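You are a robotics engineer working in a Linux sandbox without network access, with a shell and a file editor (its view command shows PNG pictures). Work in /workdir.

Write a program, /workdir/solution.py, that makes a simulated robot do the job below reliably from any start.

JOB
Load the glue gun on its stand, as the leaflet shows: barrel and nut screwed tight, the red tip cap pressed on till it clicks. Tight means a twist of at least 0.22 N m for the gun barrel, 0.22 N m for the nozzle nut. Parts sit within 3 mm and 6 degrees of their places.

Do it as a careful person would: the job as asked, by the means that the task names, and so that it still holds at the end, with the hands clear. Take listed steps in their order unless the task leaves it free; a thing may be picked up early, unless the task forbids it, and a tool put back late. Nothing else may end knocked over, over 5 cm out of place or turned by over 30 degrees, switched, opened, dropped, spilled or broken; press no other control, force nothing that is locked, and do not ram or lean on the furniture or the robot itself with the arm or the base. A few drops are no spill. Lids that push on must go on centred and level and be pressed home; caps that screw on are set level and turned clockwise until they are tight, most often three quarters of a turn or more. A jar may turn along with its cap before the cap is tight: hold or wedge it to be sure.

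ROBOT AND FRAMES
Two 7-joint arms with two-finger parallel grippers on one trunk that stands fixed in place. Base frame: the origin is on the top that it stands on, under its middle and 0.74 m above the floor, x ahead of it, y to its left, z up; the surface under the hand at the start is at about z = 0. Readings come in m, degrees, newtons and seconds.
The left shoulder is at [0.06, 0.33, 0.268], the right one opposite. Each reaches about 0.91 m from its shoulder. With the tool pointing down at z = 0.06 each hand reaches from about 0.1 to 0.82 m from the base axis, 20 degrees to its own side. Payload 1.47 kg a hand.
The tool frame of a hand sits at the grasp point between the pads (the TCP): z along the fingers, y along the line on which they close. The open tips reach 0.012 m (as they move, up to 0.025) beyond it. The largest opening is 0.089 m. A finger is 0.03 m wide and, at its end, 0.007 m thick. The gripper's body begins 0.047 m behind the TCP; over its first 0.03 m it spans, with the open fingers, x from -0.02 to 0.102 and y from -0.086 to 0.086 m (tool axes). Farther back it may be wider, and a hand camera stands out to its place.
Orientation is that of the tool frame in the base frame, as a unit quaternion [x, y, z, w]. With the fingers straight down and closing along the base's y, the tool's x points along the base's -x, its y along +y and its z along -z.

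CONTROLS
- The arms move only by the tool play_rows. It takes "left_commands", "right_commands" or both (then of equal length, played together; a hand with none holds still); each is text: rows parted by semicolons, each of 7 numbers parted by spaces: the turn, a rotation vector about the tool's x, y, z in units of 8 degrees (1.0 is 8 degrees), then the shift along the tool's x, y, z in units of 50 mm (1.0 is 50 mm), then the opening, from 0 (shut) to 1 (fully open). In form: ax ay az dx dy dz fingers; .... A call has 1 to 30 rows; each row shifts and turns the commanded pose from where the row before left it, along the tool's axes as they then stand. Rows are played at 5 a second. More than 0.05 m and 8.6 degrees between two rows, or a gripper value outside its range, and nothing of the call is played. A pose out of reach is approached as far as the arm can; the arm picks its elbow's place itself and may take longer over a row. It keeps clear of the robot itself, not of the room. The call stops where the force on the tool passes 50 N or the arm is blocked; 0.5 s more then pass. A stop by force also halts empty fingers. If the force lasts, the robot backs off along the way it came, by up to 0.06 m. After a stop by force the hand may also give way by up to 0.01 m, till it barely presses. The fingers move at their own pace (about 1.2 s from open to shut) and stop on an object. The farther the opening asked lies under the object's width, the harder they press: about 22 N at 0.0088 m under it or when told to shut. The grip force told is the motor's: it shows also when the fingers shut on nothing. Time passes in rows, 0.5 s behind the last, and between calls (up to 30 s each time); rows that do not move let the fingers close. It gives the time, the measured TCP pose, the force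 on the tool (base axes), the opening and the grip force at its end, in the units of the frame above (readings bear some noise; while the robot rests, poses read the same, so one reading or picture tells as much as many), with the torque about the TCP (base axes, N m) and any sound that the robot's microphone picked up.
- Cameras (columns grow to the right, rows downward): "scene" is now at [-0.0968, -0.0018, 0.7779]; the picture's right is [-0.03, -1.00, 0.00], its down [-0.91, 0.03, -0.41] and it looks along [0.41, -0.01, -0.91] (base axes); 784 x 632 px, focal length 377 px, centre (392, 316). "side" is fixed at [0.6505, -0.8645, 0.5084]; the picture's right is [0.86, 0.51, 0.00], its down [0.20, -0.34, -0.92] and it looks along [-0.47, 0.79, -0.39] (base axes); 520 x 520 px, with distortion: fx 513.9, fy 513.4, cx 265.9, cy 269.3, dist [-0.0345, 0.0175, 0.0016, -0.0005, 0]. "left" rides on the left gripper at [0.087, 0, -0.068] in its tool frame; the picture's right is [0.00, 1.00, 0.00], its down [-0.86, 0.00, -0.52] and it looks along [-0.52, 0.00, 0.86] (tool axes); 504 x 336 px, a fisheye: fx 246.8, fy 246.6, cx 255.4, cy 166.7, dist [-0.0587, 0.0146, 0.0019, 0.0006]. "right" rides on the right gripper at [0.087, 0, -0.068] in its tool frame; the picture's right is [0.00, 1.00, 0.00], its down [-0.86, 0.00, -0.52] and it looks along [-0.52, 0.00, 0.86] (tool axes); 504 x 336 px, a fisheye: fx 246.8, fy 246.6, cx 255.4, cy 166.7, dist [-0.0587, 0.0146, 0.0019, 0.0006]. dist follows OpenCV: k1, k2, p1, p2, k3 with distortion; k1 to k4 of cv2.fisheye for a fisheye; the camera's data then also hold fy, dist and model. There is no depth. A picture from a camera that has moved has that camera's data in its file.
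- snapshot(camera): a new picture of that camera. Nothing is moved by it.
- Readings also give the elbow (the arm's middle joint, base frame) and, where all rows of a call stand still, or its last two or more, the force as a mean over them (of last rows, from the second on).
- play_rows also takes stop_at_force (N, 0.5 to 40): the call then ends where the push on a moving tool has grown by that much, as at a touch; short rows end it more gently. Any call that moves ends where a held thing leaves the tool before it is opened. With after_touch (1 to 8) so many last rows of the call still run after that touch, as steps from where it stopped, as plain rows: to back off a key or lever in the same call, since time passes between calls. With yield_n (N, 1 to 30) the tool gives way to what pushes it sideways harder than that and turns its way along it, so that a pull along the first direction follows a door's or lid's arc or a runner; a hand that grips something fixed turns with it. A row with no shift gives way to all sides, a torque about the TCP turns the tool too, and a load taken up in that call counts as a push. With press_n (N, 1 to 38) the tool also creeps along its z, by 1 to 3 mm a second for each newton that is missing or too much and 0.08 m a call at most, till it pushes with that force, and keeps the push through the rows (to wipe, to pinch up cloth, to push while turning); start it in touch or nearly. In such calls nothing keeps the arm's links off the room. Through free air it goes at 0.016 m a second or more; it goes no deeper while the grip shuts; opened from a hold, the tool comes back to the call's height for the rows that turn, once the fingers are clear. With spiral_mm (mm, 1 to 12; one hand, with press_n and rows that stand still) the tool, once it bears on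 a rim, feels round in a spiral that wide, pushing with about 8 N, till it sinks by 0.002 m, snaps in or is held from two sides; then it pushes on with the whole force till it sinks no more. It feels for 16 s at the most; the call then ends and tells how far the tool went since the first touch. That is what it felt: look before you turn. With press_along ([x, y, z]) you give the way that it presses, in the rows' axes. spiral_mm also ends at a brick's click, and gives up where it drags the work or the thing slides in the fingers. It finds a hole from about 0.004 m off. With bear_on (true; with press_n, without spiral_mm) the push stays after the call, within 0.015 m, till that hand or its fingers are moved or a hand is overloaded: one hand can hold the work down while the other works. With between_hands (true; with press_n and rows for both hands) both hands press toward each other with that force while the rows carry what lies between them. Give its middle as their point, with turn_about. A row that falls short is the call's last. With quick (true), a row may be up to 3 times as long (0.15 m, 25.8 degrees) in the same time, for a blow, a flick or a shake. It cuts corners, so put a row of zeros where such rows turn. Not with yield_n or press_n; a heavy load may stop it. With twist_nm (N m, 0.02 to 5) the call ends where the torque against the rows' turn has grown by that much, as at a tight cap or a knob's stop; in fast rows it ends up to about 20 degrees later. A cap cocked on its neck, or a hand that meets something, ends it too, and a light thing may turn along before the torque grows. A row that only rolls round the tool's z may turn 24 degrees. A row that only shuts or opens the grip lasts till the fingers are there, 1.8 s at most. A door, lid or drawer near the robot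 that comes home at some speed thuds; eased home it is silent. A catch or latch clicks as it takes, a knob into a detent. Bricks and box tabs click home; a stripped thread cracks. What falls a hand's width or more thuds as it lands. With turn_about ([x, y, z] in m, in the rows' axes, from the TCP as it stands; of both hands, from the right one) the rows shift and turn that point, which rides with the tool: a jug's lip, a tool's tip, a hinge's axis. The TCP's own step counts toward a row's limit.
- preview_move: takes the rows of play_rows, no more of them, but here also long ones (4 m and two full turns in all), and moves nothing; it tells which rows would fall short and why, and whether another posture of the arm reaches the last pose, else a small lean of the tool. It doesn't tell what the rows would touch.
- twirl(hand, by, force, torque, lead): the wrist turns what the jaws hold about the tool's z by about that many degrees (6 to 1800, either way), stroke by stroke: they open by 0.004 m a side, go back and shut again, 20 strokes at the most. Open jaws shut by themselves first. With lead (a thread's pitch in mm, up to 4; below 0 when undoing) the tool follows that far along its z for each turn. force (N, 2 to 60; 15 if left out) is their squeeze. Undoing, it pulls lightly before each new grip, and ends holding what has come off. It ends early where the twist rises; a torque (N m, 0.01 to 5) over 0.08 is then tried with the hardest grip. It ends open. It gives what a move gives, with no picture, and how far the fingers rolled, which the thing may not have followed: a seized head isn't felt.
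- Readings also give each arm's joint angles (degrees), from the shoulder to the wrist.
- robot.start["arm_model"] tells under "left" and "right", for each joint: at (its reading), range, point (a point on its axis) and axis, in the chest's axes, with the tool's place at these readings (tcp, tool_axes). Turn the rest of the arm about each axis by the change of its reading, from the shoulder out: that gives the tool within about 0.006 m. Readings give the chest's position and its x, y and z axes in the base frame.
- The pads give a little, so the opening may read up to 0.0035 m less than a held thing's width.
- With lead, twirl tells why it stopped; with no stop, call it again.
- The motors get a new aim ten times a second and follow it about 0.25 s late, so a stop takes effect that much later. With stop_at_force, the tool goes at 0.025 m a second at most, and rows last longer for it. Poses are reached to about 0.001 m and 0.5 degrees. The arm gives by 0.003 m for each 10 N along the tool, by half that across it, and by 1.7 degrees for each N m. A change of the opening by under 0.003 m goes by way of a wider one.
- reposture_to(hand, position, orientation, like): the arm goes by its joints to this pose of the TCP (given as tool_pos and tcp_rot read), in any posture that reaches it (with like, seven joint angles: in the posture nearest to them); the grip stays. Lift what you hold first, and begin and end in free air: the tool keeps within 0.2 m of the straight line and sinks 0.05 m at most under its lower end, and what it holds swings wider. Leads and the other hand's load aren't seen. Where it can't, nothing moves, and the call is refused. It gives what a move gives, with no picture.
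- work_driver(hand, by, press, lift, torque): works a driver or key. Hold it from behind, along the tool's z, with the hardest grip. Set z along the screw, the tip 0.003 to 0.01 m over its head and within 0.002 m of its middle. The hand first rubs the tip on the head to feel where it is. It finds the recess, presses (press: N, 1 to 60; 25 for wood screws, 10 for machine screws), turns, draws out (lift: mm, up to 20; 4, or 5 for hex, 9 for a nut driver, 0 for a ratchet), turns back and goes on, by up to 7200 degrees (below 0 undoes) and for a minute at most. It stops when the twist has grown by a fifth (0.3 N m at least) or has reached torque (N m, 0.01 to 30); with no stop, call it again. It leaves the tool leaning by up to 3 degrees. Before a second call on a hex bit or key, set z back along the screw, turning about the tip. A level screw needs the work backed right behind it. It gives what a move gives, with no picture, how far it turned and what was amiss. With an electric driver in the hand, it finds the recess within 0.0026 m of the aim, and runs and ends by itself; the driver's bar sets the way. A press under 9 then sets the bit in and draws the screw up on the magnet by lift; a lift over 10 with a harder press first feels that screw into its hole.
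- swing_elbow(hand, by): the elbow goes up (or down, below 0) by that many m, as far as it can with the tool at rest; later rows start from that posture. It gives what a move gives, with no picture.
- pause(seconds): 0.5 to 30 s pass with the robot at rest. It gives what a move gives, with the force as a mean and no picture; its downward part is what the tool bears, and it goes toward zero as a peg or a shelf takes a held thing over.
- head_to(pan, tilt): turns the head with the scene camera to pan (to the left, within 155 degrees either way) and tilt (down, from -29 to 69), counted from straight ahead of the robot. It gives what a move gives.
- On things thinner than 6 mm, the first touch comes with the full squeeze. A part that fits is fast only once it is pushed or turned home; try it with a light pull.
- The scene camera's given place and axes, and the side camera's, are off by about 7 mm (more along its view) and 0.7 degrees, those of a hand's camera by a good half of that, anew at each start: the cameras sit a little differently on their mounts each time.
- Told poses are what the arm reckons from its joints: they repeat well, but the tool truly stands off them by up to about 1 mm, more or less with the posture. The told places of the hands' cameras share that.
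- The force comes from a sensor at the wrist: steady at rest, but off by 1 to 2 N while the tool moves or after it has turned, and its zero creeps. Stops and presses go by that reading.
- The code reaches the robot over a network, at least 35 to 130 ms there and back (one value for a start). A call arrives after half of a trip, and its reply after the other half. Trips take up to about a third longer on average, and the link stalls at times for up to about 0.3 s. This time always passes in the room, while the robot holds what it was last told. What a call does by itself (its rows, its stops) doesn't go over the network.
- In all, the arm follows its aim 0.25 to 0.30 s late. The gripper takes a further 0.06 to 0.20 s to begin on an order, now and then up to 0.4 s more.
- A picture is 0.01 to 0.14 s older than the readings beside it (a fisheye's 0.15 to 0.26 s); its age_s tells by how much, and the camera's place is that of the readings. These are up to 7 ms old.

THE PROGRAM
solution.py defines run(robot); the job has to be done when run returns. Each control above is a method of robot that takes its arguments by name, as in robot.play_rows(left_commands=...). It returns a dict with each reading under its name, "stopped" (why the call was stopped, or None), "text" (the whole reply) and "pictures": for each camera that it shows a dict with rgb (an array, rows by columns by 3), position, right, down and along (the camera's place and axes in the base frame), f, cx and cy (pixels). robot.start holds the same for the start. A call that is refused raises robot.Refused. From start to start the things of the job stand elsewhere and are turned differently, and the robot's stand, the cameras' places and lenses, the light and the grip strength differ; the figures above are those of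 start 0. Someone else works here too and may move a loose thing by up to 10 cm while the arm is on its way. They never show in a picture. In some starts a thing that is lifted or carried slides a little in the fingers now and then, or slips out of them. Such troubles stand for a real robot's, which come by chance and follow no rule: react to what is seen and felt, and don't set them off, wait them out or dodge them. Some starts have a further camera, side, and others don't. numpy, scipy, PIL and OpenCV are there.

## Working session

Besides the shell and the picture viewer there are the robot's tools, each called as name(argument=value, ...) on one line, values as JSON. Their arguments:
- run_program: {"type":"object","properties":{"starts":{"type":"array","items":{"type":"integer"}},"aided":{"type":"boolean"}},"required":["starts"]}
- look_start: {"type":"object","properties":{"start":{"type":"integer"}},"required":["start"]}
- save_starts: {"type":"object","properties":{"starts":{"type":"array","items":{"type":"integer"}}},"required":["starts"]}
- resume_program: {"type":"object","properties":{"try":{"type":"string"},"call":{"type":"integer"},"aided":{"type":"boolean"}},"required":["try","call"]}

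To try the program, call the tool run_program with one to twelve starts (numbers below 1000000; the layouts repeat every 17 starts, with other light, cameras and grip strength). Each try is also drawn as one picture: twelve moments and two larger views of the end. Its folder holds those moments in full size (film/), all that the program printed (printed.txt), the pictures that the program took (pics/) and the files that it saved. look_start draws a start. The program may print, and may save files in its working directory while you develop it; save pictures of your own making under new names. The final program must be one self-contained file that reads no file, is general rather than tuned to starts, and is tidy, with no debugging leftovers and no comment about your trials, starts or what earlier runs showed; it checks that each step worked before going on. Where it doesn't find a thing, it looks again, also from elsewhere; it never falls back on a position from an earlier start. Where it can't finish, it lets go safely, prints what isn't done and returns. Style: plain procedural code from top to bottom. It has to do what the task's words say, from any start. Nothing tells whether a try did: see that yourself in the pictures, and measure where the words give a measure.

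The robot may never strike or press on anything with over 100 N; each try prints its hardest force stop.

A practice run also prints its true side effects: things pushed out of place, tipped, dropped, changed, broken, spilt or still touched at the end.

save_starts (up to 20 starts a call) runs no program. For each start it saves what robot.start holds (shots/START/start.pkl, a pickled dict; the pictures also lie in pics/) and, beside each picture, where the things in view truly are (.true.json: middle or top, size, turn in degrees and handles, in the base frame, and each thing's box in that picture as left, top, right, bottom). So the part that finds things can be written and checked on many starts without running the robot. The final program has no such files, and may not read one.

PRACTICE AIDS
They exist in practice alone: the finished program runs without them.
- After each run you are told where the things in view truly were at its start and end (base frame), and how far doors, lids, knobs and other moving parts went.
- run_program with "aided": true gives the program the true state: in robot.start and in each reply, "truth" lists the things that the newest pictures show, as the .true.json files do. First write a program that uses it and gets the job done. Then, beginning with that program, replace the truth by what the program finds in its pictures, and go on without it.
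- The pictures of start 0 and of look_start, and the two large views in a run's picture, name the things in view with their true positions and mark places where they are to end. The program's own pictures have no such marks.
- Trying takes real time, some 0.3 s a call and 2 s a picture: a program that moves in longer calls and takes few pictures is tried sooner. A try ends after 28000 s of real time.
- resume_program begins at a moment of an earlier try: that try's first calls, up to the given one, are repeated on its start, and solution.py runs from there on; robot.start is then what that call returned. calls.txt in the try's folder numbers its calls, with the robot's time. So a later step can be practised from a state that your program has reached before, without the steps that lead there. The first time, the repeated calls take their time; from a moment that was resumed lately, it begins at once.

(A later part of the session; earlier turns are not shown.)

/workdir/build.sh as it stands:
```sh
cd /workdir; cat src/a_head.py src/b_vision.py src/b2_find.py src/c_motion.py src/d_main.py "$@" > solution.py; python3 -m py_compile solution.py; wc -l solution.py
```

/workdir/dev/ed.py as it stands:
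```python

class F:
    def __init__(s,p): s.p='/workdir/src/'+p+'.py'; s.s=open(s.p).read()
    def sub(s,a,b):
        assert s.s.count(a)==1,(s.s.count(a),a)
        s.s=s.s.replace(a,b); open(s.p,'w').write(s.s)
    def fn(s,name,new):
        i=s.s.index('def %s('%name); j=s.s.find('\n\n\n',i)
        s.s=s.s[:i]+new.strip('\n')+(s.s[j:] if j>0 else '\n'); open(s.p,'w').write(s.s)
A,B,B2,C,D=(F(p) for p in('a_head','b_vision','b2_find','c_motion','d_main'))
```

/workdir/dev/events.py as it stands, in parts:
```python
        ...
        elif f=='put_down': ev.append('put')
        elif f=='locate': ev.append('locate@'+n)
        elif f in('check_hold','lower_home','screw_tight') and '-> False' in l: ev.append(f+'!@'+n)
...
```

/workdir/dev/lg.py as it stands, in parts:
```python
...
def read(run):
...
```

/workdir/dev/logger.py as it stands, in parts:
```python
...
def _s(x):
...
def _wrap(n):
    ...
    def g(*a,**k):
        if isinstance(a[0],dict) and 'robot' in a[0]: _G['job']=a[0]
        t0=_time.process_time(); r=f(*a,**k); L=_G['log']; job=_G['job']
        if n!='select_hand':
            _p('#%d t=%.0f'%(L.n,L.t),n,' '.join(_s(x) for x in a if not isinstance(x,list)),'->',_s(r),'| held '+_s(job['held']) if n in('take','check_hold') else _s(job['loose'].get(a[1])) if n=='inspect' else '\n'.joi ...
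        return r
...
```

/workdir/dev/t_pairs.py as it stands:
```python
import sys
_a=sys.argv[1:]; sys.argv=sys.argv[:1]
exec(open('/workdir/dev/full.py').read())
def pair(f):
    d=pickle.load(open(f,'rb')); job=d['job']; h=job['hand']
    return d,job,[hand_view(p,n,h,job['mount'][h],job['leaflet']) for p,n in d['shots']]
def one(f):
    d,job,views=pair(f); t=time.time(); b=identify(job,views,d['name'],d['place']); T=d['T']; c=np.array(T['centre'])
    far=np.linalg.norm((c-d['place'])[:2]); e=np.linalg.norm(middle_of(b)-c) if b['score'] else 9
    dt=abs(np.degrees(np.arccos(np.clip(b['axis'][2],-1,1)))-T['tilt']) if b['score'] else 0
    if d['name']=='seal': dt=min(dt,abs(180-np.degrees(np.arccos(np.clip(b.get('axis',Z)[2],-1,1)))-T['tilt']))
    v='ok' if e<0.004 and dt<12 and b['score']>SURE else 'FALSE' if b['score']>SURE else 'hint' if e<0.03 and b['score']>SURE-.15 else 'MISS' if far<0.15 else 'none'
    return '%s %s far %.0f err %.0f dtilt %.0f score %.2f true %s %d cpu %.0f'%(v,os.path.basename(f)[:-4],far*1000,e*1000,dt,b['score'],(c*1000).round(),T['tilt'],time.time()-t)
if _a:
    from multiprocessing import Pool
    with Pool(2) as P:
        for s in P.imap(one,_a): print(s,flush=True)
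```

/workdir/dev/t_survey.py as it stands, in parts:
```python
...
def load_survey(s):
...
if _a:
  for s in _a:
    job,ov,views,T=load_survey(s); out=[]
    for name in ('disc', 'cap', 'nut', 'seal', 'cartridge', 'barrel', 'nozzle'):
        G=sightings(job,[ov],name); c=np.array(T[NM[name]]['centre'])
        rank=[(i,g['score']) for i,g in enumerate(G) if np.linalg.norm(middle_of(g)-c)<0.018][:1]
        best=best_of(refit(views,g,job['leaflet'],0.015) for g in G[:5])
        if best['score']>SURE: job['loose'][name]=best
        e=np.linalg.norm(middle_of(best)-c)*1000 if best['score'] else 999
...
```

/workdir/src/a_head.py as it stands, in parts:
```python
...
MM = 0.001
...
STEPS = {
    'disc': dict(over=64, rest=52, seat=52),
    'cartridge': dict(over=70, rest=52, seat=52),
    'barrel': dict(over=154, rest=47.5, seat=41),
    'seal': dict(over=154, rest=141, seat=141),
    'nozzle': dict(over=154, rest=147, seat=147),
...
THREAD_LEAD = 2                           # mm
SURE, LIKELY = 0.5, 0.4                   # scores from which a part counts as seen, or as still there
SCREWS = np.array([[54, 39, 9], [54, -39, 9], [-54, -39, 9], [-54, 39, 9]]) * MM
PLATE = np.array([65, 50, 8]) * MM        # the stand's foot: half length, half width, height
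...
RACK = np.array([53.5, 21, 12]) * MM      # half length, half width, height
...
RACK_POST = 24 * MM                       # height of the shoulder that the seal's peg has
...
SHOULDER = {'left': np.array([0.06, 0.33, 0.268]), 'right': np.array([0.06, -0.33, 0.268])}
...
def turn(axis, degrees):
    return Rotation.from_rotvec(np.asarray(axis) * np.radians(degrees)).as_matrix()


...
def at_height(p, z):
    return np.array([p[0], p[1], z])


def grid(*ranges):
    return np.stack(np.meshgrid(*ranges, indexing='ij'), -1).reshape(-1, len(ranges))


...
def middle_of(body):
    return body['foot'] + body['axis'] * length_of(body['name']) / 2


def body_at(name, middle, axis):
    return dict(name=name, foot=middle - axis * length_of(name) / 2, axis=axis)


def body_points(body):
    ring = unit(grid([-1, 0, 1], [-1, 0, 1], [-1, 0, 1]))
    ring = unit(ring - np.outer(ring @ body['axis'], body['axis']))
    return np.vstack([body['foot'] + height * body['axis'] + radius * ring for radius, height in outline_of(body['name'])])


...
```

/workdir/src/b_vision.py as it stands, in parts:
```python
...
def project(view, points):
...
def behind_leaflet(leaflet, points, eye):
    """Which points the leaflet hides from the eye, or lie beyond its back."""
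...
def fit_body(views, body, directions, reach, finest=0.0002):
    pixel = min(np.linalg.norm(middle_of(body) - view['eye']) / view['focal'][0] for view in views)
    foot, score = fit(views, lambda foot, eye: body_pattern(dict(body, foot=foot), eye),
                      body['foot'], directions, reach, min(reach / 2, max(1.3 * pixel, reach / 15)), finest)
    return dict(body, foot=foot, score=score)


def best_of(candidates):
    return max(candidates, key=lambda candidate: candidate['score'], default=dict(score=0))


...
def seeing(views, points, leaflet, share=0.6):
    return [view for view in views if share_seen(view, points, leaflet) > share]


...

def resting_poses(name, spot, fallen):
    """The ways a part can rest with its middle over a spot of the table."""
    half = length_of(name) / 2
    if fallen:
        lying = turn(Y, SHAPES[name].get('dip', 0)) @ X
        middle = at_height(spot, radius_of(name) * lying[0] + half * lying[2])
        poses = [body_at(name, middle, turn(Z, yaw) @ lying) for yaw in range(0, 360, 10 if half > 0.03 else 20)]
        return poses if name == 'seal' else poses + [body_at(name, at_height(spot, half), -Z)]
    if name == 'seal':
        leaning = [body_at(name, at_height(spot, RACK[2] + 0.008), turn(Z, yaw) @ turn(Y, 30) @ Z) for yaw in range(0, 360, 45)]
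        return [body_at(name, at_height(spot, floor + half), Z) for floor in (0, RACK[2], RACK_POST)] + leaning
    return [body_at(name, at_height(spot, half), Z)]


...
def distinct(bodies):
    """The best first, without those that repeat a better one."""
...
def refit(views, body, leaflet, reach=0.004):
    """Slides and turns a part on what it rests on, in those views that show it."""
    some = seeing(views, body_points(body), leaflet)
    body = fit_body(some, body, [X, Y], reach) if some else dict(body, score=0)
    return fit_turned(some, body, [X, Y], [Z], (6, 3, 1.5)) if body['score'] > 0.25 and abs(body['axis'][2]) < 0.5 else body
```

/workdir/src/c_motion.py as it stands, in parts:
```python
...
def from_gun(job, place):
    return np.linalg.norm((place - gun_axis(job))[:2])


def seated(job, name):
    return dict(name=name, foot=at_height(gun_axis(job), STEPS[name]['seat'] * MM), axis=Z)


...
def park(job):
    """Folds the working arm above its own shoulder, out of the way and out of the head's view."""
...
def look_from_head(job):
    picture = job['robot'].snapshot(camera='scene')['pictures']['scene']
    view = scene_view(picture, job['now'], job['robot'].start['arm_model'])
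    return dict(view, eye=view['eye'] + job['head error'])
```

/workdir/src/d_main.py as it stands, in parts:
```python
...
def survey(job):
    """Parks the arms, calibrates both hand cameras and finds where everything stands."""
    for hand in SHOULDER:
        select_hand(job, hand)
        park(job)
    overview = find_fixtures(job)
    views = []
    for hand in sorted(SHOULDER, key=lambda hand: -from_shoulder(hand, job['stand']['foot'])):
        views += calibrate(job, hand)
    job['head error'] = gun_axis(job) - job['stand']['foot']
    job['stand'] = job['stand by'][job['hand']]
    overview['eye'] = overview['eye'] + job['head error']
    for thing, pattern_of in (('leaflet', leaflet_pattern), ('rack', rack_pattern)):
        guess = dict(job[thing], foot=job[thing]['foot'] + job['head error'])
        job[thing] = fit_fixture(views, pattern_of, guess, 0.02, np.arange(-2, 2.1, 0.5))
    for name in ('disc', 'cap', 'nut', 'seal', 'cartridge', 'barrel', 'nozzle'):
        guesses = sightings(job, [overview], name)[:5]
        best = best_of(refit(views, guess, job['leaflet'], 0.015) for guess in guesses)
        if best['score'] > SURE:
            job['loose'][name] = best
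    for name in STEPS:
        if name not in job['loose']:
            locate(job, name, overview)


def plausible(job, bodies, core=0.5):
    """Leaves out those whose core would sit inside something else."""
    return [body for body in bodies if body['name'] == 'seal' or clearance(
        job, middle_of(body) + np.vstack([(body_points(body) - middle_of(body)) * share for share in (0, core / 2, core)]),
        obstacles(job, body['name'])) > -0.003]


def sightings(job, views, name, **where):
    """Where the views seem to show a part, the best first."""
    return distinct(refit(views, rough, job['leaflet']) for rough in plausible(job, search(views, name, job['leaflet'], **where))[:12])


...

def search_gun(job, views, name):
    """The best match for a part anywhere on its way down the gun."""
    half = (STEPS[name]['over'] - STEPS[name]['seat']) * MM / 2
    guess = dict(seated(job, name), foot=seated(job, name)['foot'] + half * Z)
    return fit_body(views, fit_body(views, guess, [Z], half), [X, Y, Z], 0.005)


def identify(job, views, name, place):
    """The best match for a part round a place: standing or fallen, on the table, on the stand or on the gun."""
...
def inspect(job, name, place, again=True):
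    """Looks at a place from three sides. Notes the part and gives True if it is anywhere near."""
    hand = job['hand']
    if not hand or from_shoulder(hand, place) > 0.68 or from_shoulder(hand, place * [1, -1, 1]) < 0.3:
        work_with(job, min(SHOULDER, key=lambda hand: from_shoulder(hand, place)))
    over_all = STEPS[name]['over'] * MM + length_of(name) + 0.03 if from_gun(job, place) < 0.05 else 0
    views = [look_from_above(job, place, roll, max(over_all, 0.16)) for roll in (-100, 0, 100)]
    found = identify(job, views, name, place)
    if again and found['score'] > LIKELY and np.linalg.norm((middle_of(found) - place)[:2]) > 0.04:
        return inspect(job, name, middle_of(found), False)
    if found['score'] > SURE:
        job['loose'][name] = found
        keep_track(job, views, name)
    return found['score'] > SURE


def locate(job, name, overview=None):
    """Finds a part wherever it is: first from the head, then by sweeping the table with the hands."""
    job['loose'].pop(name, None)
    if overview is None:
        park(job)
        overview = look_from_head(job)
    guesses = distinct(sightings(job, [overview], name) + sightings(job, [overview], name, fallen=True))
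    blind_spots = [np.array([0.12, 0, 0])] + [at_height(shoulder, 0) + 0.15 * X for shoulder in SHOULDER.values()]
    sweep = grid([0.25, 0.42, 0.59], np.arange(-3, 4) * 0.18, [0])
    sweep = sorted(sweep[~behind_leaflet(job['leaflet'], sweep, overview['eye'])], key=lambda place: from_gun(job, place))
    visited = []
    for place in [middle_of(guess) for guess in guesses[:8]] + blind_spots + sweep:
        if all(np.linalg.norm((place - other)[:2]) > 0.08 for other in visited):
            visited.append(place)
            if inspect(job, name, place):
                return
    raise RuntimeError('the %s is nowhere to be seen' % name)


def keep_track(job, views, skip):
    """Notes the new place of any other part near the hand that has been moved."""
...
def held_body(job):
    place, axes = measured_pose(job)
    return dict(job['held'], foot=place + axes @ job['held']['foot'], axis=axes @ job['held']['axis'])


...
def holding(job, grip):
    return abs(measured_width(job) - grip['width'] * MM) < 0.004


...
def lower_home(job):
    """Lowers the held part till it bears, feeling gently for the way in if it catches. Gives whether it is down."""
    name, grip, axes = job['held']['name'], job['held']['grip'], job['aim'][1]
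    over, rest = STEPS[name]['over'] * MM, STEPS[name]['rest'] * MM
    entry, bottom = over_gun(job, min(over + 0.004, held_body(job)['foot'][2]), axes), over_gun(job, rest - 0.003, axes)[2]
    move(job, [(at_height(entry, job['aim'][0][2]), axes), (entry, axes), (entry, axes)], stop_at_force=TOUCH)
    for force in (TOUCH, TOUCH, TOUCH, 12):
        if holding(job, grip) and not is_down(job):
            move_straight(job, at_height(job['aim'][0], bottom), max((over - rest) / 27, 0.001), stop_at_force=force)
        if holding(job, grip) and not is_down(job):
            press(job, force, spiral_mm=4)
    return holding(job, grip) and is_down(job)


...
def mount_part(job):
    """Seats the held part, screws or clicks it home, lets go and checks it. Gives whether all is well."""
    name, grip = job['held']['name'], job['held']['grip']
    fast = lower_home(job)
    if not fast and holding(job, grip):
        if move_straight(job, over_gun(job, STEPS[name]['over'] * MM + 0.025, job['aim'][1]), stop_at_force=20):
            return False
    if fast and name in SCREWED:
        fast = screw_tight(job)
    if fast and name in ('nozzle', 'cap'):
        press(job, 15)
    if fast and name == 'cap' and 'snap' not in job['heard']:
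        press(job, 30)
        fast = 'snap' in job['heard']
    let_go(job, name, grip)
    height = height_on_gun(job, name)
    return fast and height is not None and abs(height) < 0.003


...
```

```bash
cd /workdir && export OMP_NUM_THREADS=1 && grep settle runs/023_start107/trace.txt | grep nozzle | sed 's/.*-> //' | awk -F'score:' '{print $2+0, $1}' | sort -rn | head -8; echo; grep -h "inspect.*True" runs/02[0-3]*/trace.txt | sed 's/.*True {//' | awk '{n=$1; sub(/.*score:/,""); print n, $0+0}' | sort -k1,1 -k2,2n | awk '{a[$1]=a[$1] sprintf(" %.2f",$2)} END{for(k in a) print k, substr(a[k],1,90)}'; cat > /tmp/a.py <<'E'
exec(open('/workdir/dev/t_survey.py').read())
job,ov,views,T=load_survey(107); c=np.array(T['bead nozzle']['centre'])
for V in (views,[v for v in views if v['tcp'][2]>0.2]):
    t=time.time(); G=sightings(job,V,'nozzle'); print(len(V),[_s(g) for g in G[:3]],time.time()-t)
u=project(ov,c).astype(int); sl=np.s_[u[1]-50:u[1]+50,u[0]-60:u[0]+60]
cv2.imwrite('/tmp/m.png',cv2.resize(np.hstack([ov['rgb'][sl][...,::-1],np.dstack([ov['colours']['pale'][sl]*255]*3)]).astype(np.uint8),None,fx=4,fy=4))
print(_s(refit([ov],body_at('nozzle',c,Z),job['leaflet'],0.01)),[_s(g) for g in sightings(job,[ov],'nozzle')[:6]])
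E
timeout 500 python3 /tmp/a.py
```

```text
0.9573 {nozzle [470.3 -244.5 0.0] 
0.9381 {nozzle [470.7 -244.3 0.0] 
0.5044 {nozzle [276.9 -144.1 18.9] axis:[0.0 992.5 -121.9] 
0.4643 {nozzle [277.3 -153.5 18.9] axis:[-26.0 992.2 -121.9] 
0.4619 {nozzle [276.9 -8.7 18.9] axis:[-0.0 -992.5 -121.9] 
0.4349 {nozzle [277.6 -46.1 18.9] axis:[-17.3 -992.4 -121.9] 
0.4326 {nozzle [274.6 -9.5 18.9] axis:[26.0 -992.2 -121.9] 
0.4176 {nozzle [360.5 -10.1 18.9] axis:[51.9 -991.2 -121.9] 

barrel  0.56 0.56 0.69 0.69 0.77 0.83 0.83 0.86 0.88 0.88 0.93 0.93 0.93 0.94 0.94 0.95 0.95
cap  1.13 1.13
nut  0.94 0.94 1.12 1.15 1.15 1.16 1.17 1.19
cartridge  0.89 1.03 1.03 1.04 1.04 1.05 1.05 1.05 1.05 1.08 1.08 1.09 1.10 1.13 1.13 1.13 1.13 1.14
seal  0.67 0.83 0.83 0.89 0.93 0.94 0.96 0.96 0.97 0.97 0.98 0.98 0.98 0.98 0.98 0.98 1.00 1.05
disc  0.60 0.62 0.63 0.64 0.64 0.66 0.67 0.91 0.94 0.94 0.95 0.97 1.15 1.17 1.18 1.18 1.19 1.19
nozzle  0.86 0.89 0.91 0.92 0.94 0.94 0.96 0.98 1.01 1.01 1.02 1.02 1.02 1.02 1.04 1.04 1.05 1.05
10 ['{nozzle [470.0 -245.6 0.0] score:0.6673}', '{nozzle [376.8 192.3 0.0] score:0.2964}', '{nozzle [-46.0 -49.8 0.0] score:0.2624}'] 8.69795536994934
4 ['{nozzle [470.1 -245.3 0.0] score:0.6139}', '{nozzle [-64.5 -127.9 0.0] score:0.3264}', '{nozzle [7.5 -285.8 0.0] score:0.3105}'] 3.639134645462036
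{nozzle [470.7 -237.6 0.8] score:0.3818} ['{nozzle [525.9 119.2 0.0] score:0.5785}', '{nozzle [120.3 -56.0 0.0] score:0.525}', '{nozzle [-48.2 -506.1 0.0] score:0.4918}', '{nozzle [104.0 -94.6 0.0] score:0.4794}', '{nozzle [-48.9 -447.4 0.0] score:0.4328}', '{nozzle [-49.4 -362.6 0.0] score:0.4142}']
```

View /tmp/m.png

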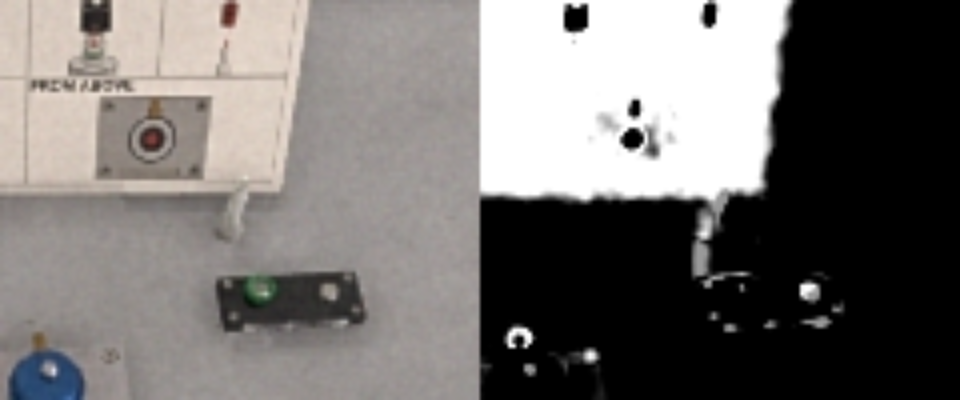

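```bash
cd /workdir && export OMP_NUM_THREADS=1 && cat > /tmp/e.py <<'E'
exec(open('/workdir/dev/ed.py').read())
A.sub("""SURE, LIKELY = 0.5, 0.4                   # scores from which a part counts as seen, or as still there
""","""CERTAIN, SEEN, LIKELY = 0.65, 0.5, 0.4    # scores that end a search, that count as a sighting, that confirm one
""")
D.sub("""        guesses = sightings(job, [overview], name)[:5]
        best = best_of(refit(views, guess, job['leaflet'], 0.015) for guess in guesses)
        if best['score'] > SURE:
            job['loose'][name] = best
    for name in STEPS:
        if name not in job['loose']:
            locate(job, name, overview)
""","""        guesses = sightings(job, [overview], name)[:5] + sightings(job, views[::2], name)[:3]
        best = best_of(refit(views, guess, job['leaflet'], 0.015) for guess in guesses)
        if best['score'] > SURE:
            job['loose'][name] = best
        else:
            unsure[name] = middle_of(best) if best['score'] > LIKELY else None
    for name, place in unsure.items():
        locate(job, name, place)
""")
D.sub("""    for name in ('disc', 'cap', 'nut', 'seal',""","""    unsure = {}
    for name in ('disc', 'cap', 'nut', 'seal',""")
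D.sub('''"""Looks at a place from three sides. Notes the part and gives True if it is anywhere near."""''','''"""Looks at a place from three sides. Gives the best match for the part anywhere near."""''')
D.sub("""    if found['score'] > SURE:
        job['loose'][name] = found
        keep_track(job, views, name)
    return found['score'] > SURE
""","""    keep_track(job, views, name)
    return found
""")
D.fn('locate','''
def places_to_search(job, name, last_place):
    """Where a part was last, where the head seems to see it, what the head can't see, and then the whole table."""
    if last_place is not None:
        yield last_place
    park(job)
    overview = look_from_head(job)
    guesses = distinct(sightings(job, [overview], name) + sightings(job, [overview], name, fallen=True))
    yield from [middle_of(guess) for guess in guesses[:8]]
    yield from [0.12 * X] + [at_height(shoulder, 0) + 0.15 * X for shoulder in SHOULDER.values()]
    sweep = grid([0.25, 0.42, 0.59], np.arange(-3, 4) * 0.18, [0])
    yield from sorted(sweep[~behind_leaflet(job['leaflet'], sweep, overview['eye'])], key=lambda place: from_gun(job, place))


def locate(job, name, last_place):
    """Finds a part wherever it is. A doubtful match counts only if the search brings no better one."""
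    job['loose'].pop(name, None)
    visited, found = [], []
    for place in places_to_search(job, name, last_place):
        if all(np.linalg.norm((place - other)[:2]) > 0.08 for other in visited[1:]):
            visited.append(place)
            found.append(inspect(job, name, place))
        if found[-1]['score'] > CERTAIN:
            break
    if best_of(found)['score'] <= SURE:
        raise RuntimeError('the %s is nowhere to be seen' % name)
    job['loose'][name] = best_of(found)
''')
D.sub("""        job['loose'].pop(name, None)
        if not inspect(job, name, place):
            locate(job, name)
""","""        locate(job, name, place)
""")
D.fn('is_down','''
def is_down(job, within=0.002):
    name = job['held']['name']
    return held_body(job)['foot'][2] < STEPS[name]['rest'] * MM + within or (name == 'cap' and 'snap' in job['heard'])
''')
D.sub("    return holding(job, grip) and is_down(job)\n","    return holding(job, grip) and is_down(job, 0.0035)\n")
D.sub("abs(height) < 0.003","abs(height) < 0.004")
for f in (A,B,C,D): open(f.p,'w').write(f.s.replace('SURE','SEEN'))
E
python3 /tmp/e.py; sed -i 's/SURE/SEEN/' dev/t_survey.py dev/t_pairs.py; sed -i "s/for g in G\[:5\])/for g in G[:5]+sightings(job,views[::2],name)[:3])/" dev/t_survey.py
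sed -i "s/_s(job\['loose'\].get(a\[1\])) if n=='inspect' else //" dev/logger.py; sed -i "s/elif f=='locate': ev.append('locate@'+n)/elif f=='inspect': ev.append('i')/" dev/events.py
time (timeout 560 python3 dev/t_survey.py 102 104 106 107 110 113 0 2 4 5 6 & timeout 560 python3 dev/t_survey.py 116 117 35 41 46 66 8 9 10 11 > /tmp/o2; wait; cat /tmp/o2)
```

```text
102 seal r0/0.55 0.56 e3
104 
106 barrel r0/0.78 0.52 e2 | nozzle r1/0.49 0.61 e1
107 seal r1/0.58 0.80 e2 | nozzle none 0.67 e2
110 cartridge r0/0.87 0.88 e5
113 nozzle r0/0.65 0.61 e1
0 seal r0/0.52 0.55 e2
2 
4 seal r0/0.72 0.85 e30 | barrel r0/0.71 0.50 e2 | nozzle r0/0.67 0.60 e1
5 nozzle r0/0.56 0.55 e1
6 barrel r0/0.51 0.50 e3
116 seal r0/0.60 0.56 e4 | nozzle none 0.52 e712
117 barrel r0/0.70 0.50 e1 | nozzle r1/0.49 0.82 e1
35 nozzle r1/0.51 0.79 e2
41 barrel r0/0.63 0.58 e1
46 barrel none 0.76 e1
66 barrel r0/0.80 0.55 e1
8 cartridge r0/0.76 0.82 e4
9 nozzle r2/0.47 0.67 e2
10 
11 
real	4m53.087s
user	9m19.825s
sys	0m0.675s
```

```bash
cd /workdir && export OMP_NUM_THREADS=1 && cat > /tmp/e.py <<'E'
exec(open('/workdir/dev/ed.py').read())
i=D.s.index("    unsure = {}\n"); j=D.s.index("def plausible")
D.sub(D.s[i:j],'''    spot_parts(job, overview, views)
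    for name in STEPS:
        guess = job['loose'].get(name)
        if not guess or guess['score'] < CERTAIN:
            locate(job, name, guess and middle_of(guess))


def spot_parts(job, overview, views):
    """Notes the parts that several views agree on, the most striking ones first."""
    for name in ('disc', 'cap', 'nut', 'seal', 'cartridge', 'barrel', 'nozzle'):
        guesses = distinct(sightings(job, [overview], name)[:5] + sightings(job, views[::2], name)[:3])
        fits = [refit(views, guess, job['leaflet'], 0.015) for guess in guesses]
        best = best_of(body for body in fits if len(seeing(views, body_points(body), job['leaflet'])) > 2)
        if best['score'] > LIKELY:
            job['loose'][name] = best


''')
E
python3 /tmp/e.py; python3 - <<'E'
s=open('/workdir/dev/t_survey.py').read(); s=s[:s.index('if _a:')]+'''for s in _a:
    job,ov,views,T=load_survey(s); out=[]; spot_parts(job,ov,views)
    for name in STEPS:
        b=job['loose'].get(name); e=np.linalg.norm(middle_of(b)-T[NM[name]]['centre'])*1000 if b else 999
        if e>3 or b['score']<CERTAIN: out.append('%s %.2f e%.0f'%(name,b['score'] if b else 0,e))
    print(s,' | '.join(out),flush=True)
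'''
open('/workdir/dev/t_survey.py','w').write(s)
E
time (timeout 560 python3 dev/t_survey.py 102 104 106 107 110 113 0 2 4 5 6 14 18 19 & timeout 560 python3 dev/t_survey.py 116 117 35 41 46 66 8 9 10 11 47 50 31 > /tmp/o2; wait; cat /tmp/o2)
```

```text
102 seal 0.56 e3
104 seal 0.56 e7
106 barrel 0.52 e2 | nozzle 0.61 e1
107 
110 cartridge 0.00 e999 | seal 0.54 e7
113 nozzle 0.61 e1
0 seal 0.55 e2
2 
4 barrel 0.50 e2 | nozzle 0.60 e1
5 nozzle 0.55 e1
6 barrel 0.50 e3
14 barrel 0.52 e1 | seal 0.46 e6 | nozzle 0.00 e999
18 
19 
116 barrel 0.64 e0 | seal 0.56 e4 | nozzle 0.00 e999
117 barrel 0.50 e1
35 
41 disc 0.00 e999 | barrel 0.58 e1
46 seal 0.58 e10
66 barrel 0.55 e1
8 cartridge 0.00 e999 | seal 0.53 e6
9 seal 0.68 e6
10 
11 barrel 0.63 e1
47 
50 
31 seal 0.47 e4 | nozzle 0.00 e999
real	6m16.203s
user	12m7.920s
sys	0m0.766s
```

```bash
cd /workdir && cat dev/t_pairs.py; ls dev/pairs | tr '\n' ' ' | cut -c1-900
```

```text
import sys
_a=sys.argv[1:]; sys.argv=sys.argv[:1]
exec(open('/workdir/dev/full.py').read())
def pair(f):
    d=pickle.load(open(f,'rb')); job=d['job']; h=job['hand']
    return d,job,[hand_view(p,n,h,job['mount'][h],job['leaflet']) for p,n in d['shots']]
def one(f):
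    d,job,views=pair(f); t=time.time(); b=identify(job,views,d['name'],d['place']); T=d['T']; c=np.array(T['centre'])
    far=np.linalg.norm((c-d['place'])[:2]); e=np.linalg.norm(middle_of(b)-c) if b['score'] else 9
    dt=abs(np.degrees(np.arccos(np.clip(b['axis'][2],-1,1)))-T['tilt']) if b['score'] else 0
    if d['name']=='seal': dt=min(dt,abs(180-np.degrees(np.arccos(np.clip(b.get('axis',Z)[2],-1,1)))-T['tilt']))
    v='ok' if e<0.004 and dt<12 and b['score']>SEEN else 'FALSE' if b['score']>SURE else 'hint' if e<0.03 and b['score']>SURE-.15 else 'MISS' if far<0.15 else 'none'
    return '%s %s far %.0f err %.0f dtilt %.0f score %.2f true %s %d cpu %.0f'%(v,os.path.basename(f)[:-4],far*1000,e*1000,dt,b['score'],(c*1000).round(),T['tilt'],time.time()-t)
if _a:
    from multiprocessing import Pool
    with Pool(2) as P:
        for s in P.imap(one,_a): print(s,flush=True)
barrel_012.18_127.pkl barrel_012.18_131.pkl barrel_012.18_153.pkl barrel_012.25_169.pkl barrel_012.28_116.pkl barrel_013.0_099.pkl barrel_013.14_151.pkl barrel_020.18_161.pkl barrel_020.18_172.pkl barrel_020.18_178.pkl barrel_020.18_184.pkl barrel_020.18_192.pkl barrel_020.18_201.pkl barrel_020.18_222.pkl barrel_020.18_241.pkl barrel_020.18_259.pkl barrel_020.18_283.pkl barrel_020.18_301.pkl barrel_020.18_323.pkl barrel_020.18_346.pkl barrel_020.18_369.pkl barrel_020.18_390.pkl barrel_020.18_409.pkl barrel_020.18_430.pkl barrel_020.18_451.pkl barrel_020.18_469.pkl barrel_020.19_156.pkl barrel_020.31_240.pkl barrel_020.4_195.pkl barrel_020.4_202.pkl barrel_020.4_212.pkl barrel_020.4_220.pkl barrel_020.4_229.pkl cap_012.28_333.pkl cap_020.19_401.pkl cap_020.19_411.pkl cap_020.19_418.pkl cap_020.19_427.pkl cap_020.19_433.pkl cap_020.19_439.pkl cap_020.19_445.pkl cap_020.19_451.pkl cap_020.1
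```

```bash
cd /workdir && export OMP_NUM_THREADS=1 && cat > /tmp/e.py <<'E'
exec(open('/workdir/dev/ed.py').read())
D.fn('spot_parts','''
def spot_parts(job, overview, views):
    """Notes the parts in sight, the most striking ones first. It takes three views for the full score."""
    for name in ('disc', 'cap', 'nut', 'seal', 'cartridge', 'barrel', 'nozzle'):
        guesses = distinct(sightings(job, [overview], name)[:5] + sightings(job, views[::2], name)[:3])
        fits = [refit(views, guess, job['leaflet'], 0.015) for guess in guesses]
        for body in fits:
            body['score'] *= min(len(seeing(views, body_points(body), job['leaflet'])) / 3, 1)
        if best_of(fits)['score'] > LIKELY:
            job['loose'][name] = best_of(fits)
''')
E
python3 /tmp/e.py; sed -i 's/SURE/SEEN/g' dev/t_pairs.py; timeout 560 python3 dev/t_pairs.py dev/pairs/seal* | cut -c1-100; sh build.sh dev/logger.py
```

```text
FALSE seal_012.18_196 far 4 err 2 dtilt 15 score 0.60 true [ 283. -112.  152.] 48 cpu 11
ok seal_012.18_219 far 0 err 1 dtilt 0 score 1.03 true [192.  66.   3.] 0 cpu 5
none seal_012.25_210 far 241 err 9000 dtilt 0 score 0.00 true [135. 322.  11.] 90 cpu 3
ok seal_012.25_218 far 163 err 1 dtilt 0 score 0.82 true [135. 322.  11.] 90 cpu 4
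ok seal_012.25_222 far 135 err 1 dtilt 0 score 0.76 true [135. 322.  11.] 90 cpu 4
none seal_012.25_226 far 192 err 9000 dtilt 0 score 0.00 true [135. 322.  11.] 90 cpu 0
none seal_012.25_230 far 180 err 9000 dtilt 0 score 0.00 true [135. 322.  11.] 90 cpu 0
none seal_012.25_235 far 374 err 9000 dtilt 0 score 0.00 true [135. 322.  11.] 90 cpu 0
none seal_012.25_239 far 368 err 9000 dtilt 0 score 0.00 true [135. 322.  11.] 90 cpu 0
ok seal_012.25_243 far 157 err 0 dtilt 0 score 0.86 true [135. 322.  11.] 90 cpu 5
ok seal_012.25_247 far 134 err 1 dtilt 0 score 0.76 true [135. 322.  11.] 90 cpu 4
none seal_012.25_254 far 473 err 9000 dtilt 0 score 0.00 true [135. 322.  11.] 90 cpu 0
none seal_012.25_261 far 329 err 9000 dtilt 0 score 0.00 true [135. 322.  11.] 90 cpu 0
none seal_012.25_265 far 459 err 9000 dtilt 0 score 0.00 true [135. 322.  11.] 90 cpu 0
none seal_012.25_269 far 289 err 9000 dtilt 0 score 0.00 true [135. 322.  11.] 90 cpu 0
none seal_012.25_273 far 513 err 9000 dtilt 0 score 0.00 true [135. 322.  11.] 90 cpu 0
none seal_012.25_277 far 528 err 9000 dtilt 0 score 0.00 true [135. 322.  11.] 90 cpu 0
none seal_012.25_281 far 489 err 9000 dtilt 0 score 0.00 true [135. 322.  11.] 90 cpu 0
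MISS seal_012.28_156 far 6 err 200 dtilt 48 score 0.50 true [ 281. -117.  152.] 42 cpu 5
ok seal_012.28_179 far 4 err 0 dtilt 0 score 0.98 true [225.  67.   3.] 0 cpu 5
ok seal_013.0_149 far 6 err 1 dtilt 0 score 1.00 true [161.  31.   3.] 0 cpu 5
ok seal_013.6_133 far 1 err 0 dtilt 0 score 1.04 true [288. 129.   3.] 0 cpu 4
ok seal_013.6_152 far 86 err 1 dtilt 0 score 0.96 true [218.  79.   3.] 0 cpu 4
ok seal_013.6_161 far 3 err 0 dtilt 0 score 1.03 true [218.  79.   3.] 0 cpu 5
none seal_020.19_202 far 241 err 9000 dtilt 0 score 0.00 true [ 521. -155.   11.] 90 cpu 0
ok seal_020.19_212 far 2 err 0 dtilt 0 score 0.89 true [ 521. -155.   11.] 90 cpu 5
ok seal_020.19_241 far 11 err 1 dtilt 0 score 1.05 true [ 338. -335.    3.] 180 cpu 5
ok seal_020.31_281 far 3 err 1 dtilt 0 score 0.97 true [ 471. -196.   15.] 0 cpu 4
none seal_020.31_309 far 555 err 9000 dtilt 0 score 0.00 true [306. 457.  11.] 90 cpu 2
none seal_020.31_323 far 494 err 9000 dtilt 0 score 0.00 true [306. 457.  11.] 90 cpu 0
none seal_020.31_330 far 195 err 9000 dtilt 0 score 0.00 true [306. 457.  11.] 90 cpu 0
none seal_020.31_339 far 787 err 9000 dtilt 0 score 0.00 true [306. 457.  11.] 90 cpu 0
none seal_020.31_345 far 640 err 9000 dtilt 0 score 0.00 true [306. 457.  11.] 90 cpu 0
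none seal_020.31_351 far 460 err 9000 dtilt 0 score 0.00 true [306. 457.  11.] 90 cpu 0
none seal_020.31_357 far 647 err 9000 dtilt 0 score 0.00 true [306. 457.  11.] 90 cpu 0
none seal_020.31_363 far 471 err 9000 dtilt 0 score 0.00 true [306. 457.  11.] 90 cpu 0
none seal_020.31_370 far 825 err 9000 dtilt 0 score 0.00 true [306. 457.  11.] 90 cpu 0
none seal_020.31_379 far 283 err 9000 dtilt 0 score 0.00 true [306. 457.  11.] 90 cpu 0
none seal_020.31_388 far 698 err 9000 dtilt 0 score 0.00 true [306. 457.  11.] 90 cpu 0
none seal_020.31_394 far 865 err 9000 dtilt 0 score 0.00 true [306. 457.  11.] 90 cpu 0
none seal_020.31_400 far 999 err 9000 dtilt 0 score 0.00 true [306. 457.  11.] 90 cpu 0
none seal_020.31_406 far 1004 err 9000 dtilt 0 score 0.00 true [306. 457.  11.] 90 cpu 0
none seal_020.31_412 far 1037 err 9000 dtilt 0 score 0.00 true [306. 457.  11.] 90 cpu 0
1432 solution.py
```

```bash
cd /workdir && export OMP_NUM_THREADS=1 && cat > /tmp/e.py <<'E'
exec(open('/workdir/dev/ed.py').read())
D.fn('search_gun','''
def search_gun(job, views, name):
    """The best match for a part anywhere on its way down the gun."""
    half = (STEPS[name]['over'] - STEPS[name]['seat']) * MM / 2
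    middle = middle_of(seated(job, name)) + half * Z
    guesses = [body_at(name, middle, Z)] + (leaning_seals(middle) if name == 'seal' else [])
    return best_of(fit_body(views, fit_body(views, guess, [Z], half), [X, Y, Z], 0.005) for guess in guesses)
''')
B.sub("""        leaning = [body_at(name, at_height(spot, RACK[2] + 0.008), turn(Z, yaw) @ turn(Y, 30) @ Z) for yaw in range(0, 360, 45)]
        return [body_at(name, at_height(spot, floor + half), Z) for floor in (0, RACK[2], RACK_POST)] + leaning
""","""        level = [body_at(name, at_height(spot, floor + half), Z) for floor in (0, RACK[2], RACK_POST)]
        return level + leaning_seals(at_height(spot, RACK[2] + 0.008))
""")
B.sub("def resting_poses(",'''def leaning_seals(middle):
    """The ways the seal can hang on a peg."""
    return [body_at('seal', middle, turn(Z, yaw) @ turn(Y, 35) @ Z) for yaw in range(0, 360, 45)]


def resting_poses(''')
E
python3 /tmp/e.py; timeout 560 python3 dev/t_pairs.py dev/pairs/seal_012.18_196.pkl dev/pairs/seal_012.28_156.pkl | cut -c1-100; sh build.sh dev/logger.py
```

```text
ok seal_012.18_196 far 4 err 1 dtilt 3 score 0.74 true [ 283. -112.  152.] 48 cpu 11
ok seal_012.28_156 far 6 err 1 dtilt 7 score 0.66 true [ 281. -117.  152.] 42 cpu 9
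1438 solution.py
```

run_program(starts=[121,122,123,124,126,128,130,132,133,135], aided=true)

```text
start 121: the program ran to its end; ended at 630 s after 222 calls; force stops 0; side effects: none; picture: runs/024_start121/film.png
truly, at the start (base frame, m): pusher disc middle [0.391, -0.08, 0.009], turned -102.0 degrees; short glue cartridge middle [0.144, -0.212, 0.051], turned 131.0 degrees; neck seal middle [0.482, -0.208, 0.015], turned -46.0 degrees; bead nozzle middle [0.349, -0.031, 0.034], turned 64.0 degrees; gun barrel middle [0.19, 0.036, 0.05], turned 3.0 degrees; nozzle nut middle [0.535, -0.325, 0.015], turned 168.0 degrees; tip cap middle [0.369, -0.185, 0.01], turned 144.0 degrees; leaflet middle [0.503, 0.086, 0.133], turned -43.0 degrees
truly, at the end (base frame, m): pusher disc middle [0.282, -0.114, 0.061], turned -48.0 degrees; short glue cartridge middle [0.281, -0.115, 0.103], turned 41.0 degrees; neck seal middle [0.281, -0.115, 0.144], turned 94.0 degrees; bead nozzle middle [0.281, -0.115, 0.181], turned -11.0 degrees; gun barrel middle [0.281, -0.115, 0.091], turned -1.0 degrees; nozzle nut middle [0.281, -0.115, 0.147], turned 52.0 degrees; tip cap middle [0.281, -0.115, 0.213], turned -131.0 degrees
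The glue gun is loaded.

start 122: the program ran to its end; ended at 634 s after 215 calls; force stops 0; side effects: none; picture: runs/024_start122/film.png
truly, at the start (base frame, m): pusher disc middle [0.347, 0.028, 0.009], turned -73.0 degrees; short glue cartridge middle [0.248, 0.112, 0.051], turned 39.0 degrees; neck seal middle [0.46, -0.18, 0.027], turned -45.0 degrees; bead nozzle middle [0.504, -0.343, 0.034], turned 9.0 degrees; gun barrel middle [0.151, -0.018, 0.05], turned 175.0 degrees; nozzle nut middle [0.386, -0.264, 0.015], turned -151.0 degrees; tip cap middle [0.567, -0.136, 0.01], turned 45.0 degrees; leaflet middle [0.5, 0.104, 0.133], turned -45.0 degrees
truly, at the end (base frame, m): pusher disc middle [0.281, -0.114, 0.061], turned -56.0 degrees; short glue cartridge middle [0.282, -0.115, 0.103], turned -19.0 degrees; neck seal middle [0.282, -0.115, 0.144], turned 24.0 degrees; bead nozzle middle [0.282, -0.115, 0.181], turned -120.0 degrees; gun barrel middle [0.281, -0.115, 0.091], turned 104.0 degrees; nozzle nut middle [0.281, -0.115, 0.147], turned 8.0 degrees; tip cap middle [0.282, -0.115, 0.213], turned 70.0 degrees
The glue gun is loaded.

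start 123: the program ran to its end; ended at 638 s after 227 calls; force stops 0; side effects: none; picture: runs/024_start123/film.png
truly, at the start (base frame, m): pusher disc middle [0.169, -0.059, 0.009], turned -147.0 degrees; short glue cartridge middle [0.3, 0.029, 0.051], turned -105.0 degrees; neck seal middle [0.46, -0.18, 0.027], turned -45.0 degrees; bead nozzle middle [0.53, -0.168, 0.034], turned -32.0 degrees; gun barrel middle [0.155, 0.067, 0.05], turned -141.0 degrees; nozzle nut middle [0.403, -0.385, 0.015], turned -114.0 degrees; tip cap middle [0.405, -0.202, 0.01], turned -147.0 degrees; leaflet middle [0.52, 0.04, 0.133], turned -46.0 degrees
truly, at the end (base frame, m): pusher disc middle [0.281, -0.115, 0.061], turned 147.0 degrees; short glue cartridge middle [0.281, -0.114, 0.103], turned -52.0 degrees; neck seal middle [0.281, -0.115, 0.144], turned -78.0 degrees; bead nozzle middle [0.281, -0.115, 0.181], turned 165.0 degrees; gun barrel middle [0.281, -0.115, 0.091], turned 179.0 degrees; nozzle nut middle [0.281, -0.115, 0.147], turned 83.0 degrees; tip cap middle [0.281, -0.115, 0.213], turned -144.0 degrees
The glue gun is loaded.

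start 124: the program ran to its end; ended at 678 s after 246 calls; force stops 0; side effects: none; picture: runs/024_start124/film.png
truly, at the start (base frame, m): pusher disc middle [0.115, -0.077, 0.009], turned -72.0 degrees; short glue cartridge middle [0.215, -0.038, 0.051], turned -23.0 degrees; neck seal middle [0.398, -0.252, 0.027], turned -90.0 degrees; bead nozzle middle [0.471, -0.244, 0.034], turned 50.0 degrees; gun barrel middle [0.384, 0.207, 0.05], turned -63.0 degrees; nozzle nut middle [0.452, -0.009, 0.015], turned 13.0 degrees; tip cap middle [0.264, -0.401, 0.01], turned 144.0 degrees; leaflet middle [0.613, -0.089, 0.133], turned -93.0 degrees
truly, at the end (base frame, m): pusher disc middle [0.318, -0.08, 0.061], turned -108.0 degrees; short glue cartridge middle [0.318, -0.08, 0.103], turned 8.0 degrees; neck seal middle [0.319, -0.08, 0.144], turned -81.0 degrees; bead nozzle middle [0.318, -0.08, 0.181], turned 118.0 degrees; gun barrel middle [0.318, -0.08, 0.091], turned -113.0 degrees; nozzle nut middle [0.318, -0.08, 0.147], turned 139.0 degrees; tip cap middle [0.318, -0.08, 0.213], turned -151.0 degrees
The glue gun is loaded.

start 126: the program ran to its end; ended at 1163 s after 395 calls; force stops 0; side effects: pressed on wallx+ with the arm or base; picture: runs/024_start126/film.png
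truly, at the start (base frame, m): pusher disc middle [0.135, 0.22, 0.009], turned 15.0 degrees; short glue cartridge middle [0.324, -0.245, 0.051], turned 155.0 degrees; neck seal middle [0.46, -0.18, 0.027], turned -45.0 degrees; bead nozzle middle [0.399, -0.134, 0.034], turned 66.0 degrees; gun barrel middle [0.186, 0.044, 0.05], turned 137.0 degrees; nozzle nut middle [0.386, -0.213, 0.015], turned -131.0 degrees; tip cap middle [0.212, -0.029, 0.01], turned 45.0 degrees; leaflet middle [0.521, 0.071, 0.133], turned -41.0 degrees
truly, at the end (base frame, m): pusher disc middle [0.282, -0.115, 0.061], turned 133.0 degrees; short glue cartridge middle [0.282, -0.114, 0.103], turned -105.0 degrees; neck seal middle [0.282, -0.115, 0.144], turned -4.0 degrees; bead nozzle middle [0.282, -0.115, 0.181], turned 57.0 degrees; gun barrel middle [0.281, -0.115, 0.091], turned 113.0 degrees; nozzle nut middle [0.281, -0.115, 0.147], turned 116.0 degrees; tip cap middle [0.282, -0.115, 0.213], turned -9.0 degrees
The glue gun is loaded.

start 128: the program ran to its end; ended at 573 s after 199 calls; force stops 0; side effects: none; picture: runs/024_start128/film.png
truly, at the start (base frame, m): pusher disc middle [0.419, -0.078, 0.009], turned -8.0 degrees; short glue cartridge middle [0.198, 0.029, 0.051], turned 78.0 degrees; neck seal middle [0.499, -0.219, 0.015], turned -66.0 degrees; bead nozzle middle [0.491, -0.283, 0.034], turned -80.0 degrees; gun barrel middle [0.327, -0.009, 0.05], turned 6.0 degrees; nozzle nut middle [0.41, -0.234, 0.015], turned -96.0 degrees; tip cap middle [0.217, -0.045, 0.01], turned 180.0 degrees; leaflet middle [0.502, 0.102, 0.133], turned -47.0 degrees
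truly, at the end (base frame, m): pusher disc middle [0.281, -0.114, 0.061], turned 27.0 degrees; short glue cartridge middle [0.282, -0.115, 0.103], turned 2.0 degrees; neck seal middle [0.282, -0.115, 0.144], turned 51.0 degrees; bead nozzle middle [0.282, -0.115, 0.181], turned 158.0 degrees; gun barrel middle [0.281, -0.115, 0.091], turned -10.0 degrees; nozzle nut middle [0.281, -0.115, 0.147], turned 43.0 degrees; tip cap middle [0.282, -0.115, 0.213], turned 85.0 degrees
The glue gun is loaded.

start 130: the program ran to its end; ended at 639 s after 225 calls; force stops 0; side effects: none; picture: runs/024_start130/film.png
truly, at the start (base frame, m): pusher disc middle [0.408, -0.109, 0.009], turned -109.0 degrees; short glue cartridge middle [0.345, 0.044, 0.051], turned 19.0 degrees; neck seal middle [0.482, -0.211, 0.015], turned -48.0 degrees; bead nozzle middle [0.523, -0.117, 0.034], turned -135.0 degrees; gun barrel middle [0.218, 0.045, 0.05], turned -89.0 degrees; nozzle nut middle [0.119, -0.011, 0.015], turned -174.0 degrees; tip cap middle [0.353, -0.27, 0.01], turned -149.0 degrees; leaflet middle [0.5, 0.104, 0.133], turned -45.0 degrees
truly, at the end (base frame, m): pusher disc middle [0.281, -0.115, 0.061], turned -105.0 degrees; short glue cartridge middle [0.282, -0.115, 0.103], turned 76.0 degrees; neck seal middle [0.282, -0.115, 0.144], turned -12.0 degrees; bead nozzle middle [0.282, -0.115, 0.181], turned 96.0 degrees; gun barrel middle [0.281, -0.115, 0.091], turned -111.0 degrees; nozzle nut middle [0.281, -0.115, 0.147], turned -57.0 degrees; tip cap middle [0.282, -0.115, 0.213], turned -85.0 degrees
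The glue gun is loaded.

start 132: the program ran to its end; ended at 567 s after 191 calls; force stops 0; side effects: none; picture: runs/024_start132/film.png
truly, at the start (base frame, m): pusher disc middle [0.391, 0.085, 0.009], turned 49.0 degrees; short glue cartridge middle [0.379, -0.073, 0.051], turned -90.0 degrees; neck seal middle [0.398, -0.352, 0.027], turned -90.0 degrees; bead nozzle middle [0.317, -0.45, 0.034], turned 173.0 degrees; gun barrel middle [0.456, -0.096, 0.05], turned 137.0 degrees; nozzle nut middle [0.267, -0.083, 0.015], turned 60.0 degrees; tip cap middle [0.309, -0.305, 0.01], turned 125.0 degrees; leaflet middle [0.622, -0.158, 0.133], turned -90.0 degrees
truly, at the end (base frame, m): pusher disc middle [0.318, -0.18, 0.061], turned 31.0 degrees; short glue cartridge middle [0.319, -0.18, 0.103], turned -71.0 degrees; neck seal middle [0.319, -0.181, 0.144], turned 26.0 degrees; bead nozzle middle [0.319, -0.18, 0.181], turned 129.0 degrees; gun barrel middle [0.318, -0.18, 0.091], turned 104.0 degrees; nozzle nut middle [0.318, -0.18, 0.147], turned 121.0 degrees; tip cap middle [0.319, -0.18, 0.213], turned 156.0 degrees
The glue gun is loaded.

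start 133: the program ran to its end; ended at 839 s after 325 calls; force stops 0; side effects: none; picture: runs/024_start133/film.png
truly, at the start (base frame, m): pusher disc middle [0.156, 0.197, 0.009], turned -159.0 degrees; short glue cartridge middle [0.189, -0.229, 0.051], turned 45.0 degrees; neck seal middle [0.471, -0.196, 0.015], turned -52.0 degrees; bead nozzle middle [0.156, -0.066, 0.008], turned 56.0 degrees; gun barrel middle [0.21, 0.029, 0.05], turned -44.0 degrees; nozzle nut middle [0.402, -0.075, 0.015], turned -90.0 degrees; tip cap middle [0.47, -0.286, 0.01], turned -109.0 degrees; leaflet middle [0.506, 0.086, 0.133], turned -46.0 degrees
truly, at the end (base frame, m): pusher disc middle [0.281, -0.115, 0.061], turned 168.0 degrees; short glue cartridge middle [0.281, -0.115, 0.103], turned 51.0 degrees; neck seal middle [0.281, -0.115, 0.144], turned 87.0 degrees; bead nozzle middle [0.281, -0.115, 0.181], turned 46.0 degrees; gun barrel middle [0.281, -0.115, 0.091], turned -89.0 degrees; nozzle nut middle [0.281, -0.115, 0.147], turned 75.0 degrees; tip cap middle [0.281, -0.115, 0.213], turned -116.0 degrees
The glue gun is loaded.

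start 135: the program ran to its end; ended at 681 s after 245 calls; force stops 0; side effects: none; picture: runs/024_start135/film.png
truly, at the start (base frame, m): pusher disc middle [0.372, -0.259, 0.009], turned 138.0 degrees; short glue cartridge middle [0.258, -0.042, 0.051], turned 64.0 degrees; neck seal middle [0.298, -0.352, 0.027], turned -90.0 degrees; bead nozzle middle [0.304, -0.307, 0.034], turned -49.0 degrees; gun barrel middle [0.065, -0.163, 0.05], turned 12.0 degrees; nozzle nut middle [0.238, -0.444, 0.015], turned -124.0 degrees; tip cap middle [0.422, -0.431, 0.01], turned 20.0 degrees; leaflet middle [0.527, -0.18, 0.133], turned -90.0 degrees
truly, at the end (base frame, m): pusher disc middle [0.218, -0.18, 0.061], turned 120.0 degrees; short glue cartridge middle [0.218, -0.18, 0.103], turned 17.0 degrees; neck seal middle [0.218, -0.18, 0.144], turned -141.0 degrees; bead nozzle middle [0.219, -0.18, 0.181], turned -144.0 degrees; gun barrel middle [0.218, -0.18, 0.091], turned 8.0 degrees; nozzle nut middle [0.218, -0.18, 0.147], turned 27.0 degrees; tip cap middle [0.219, -0.18, 0.213], turned 153.0 degrees
The glue gun is loaded.
```

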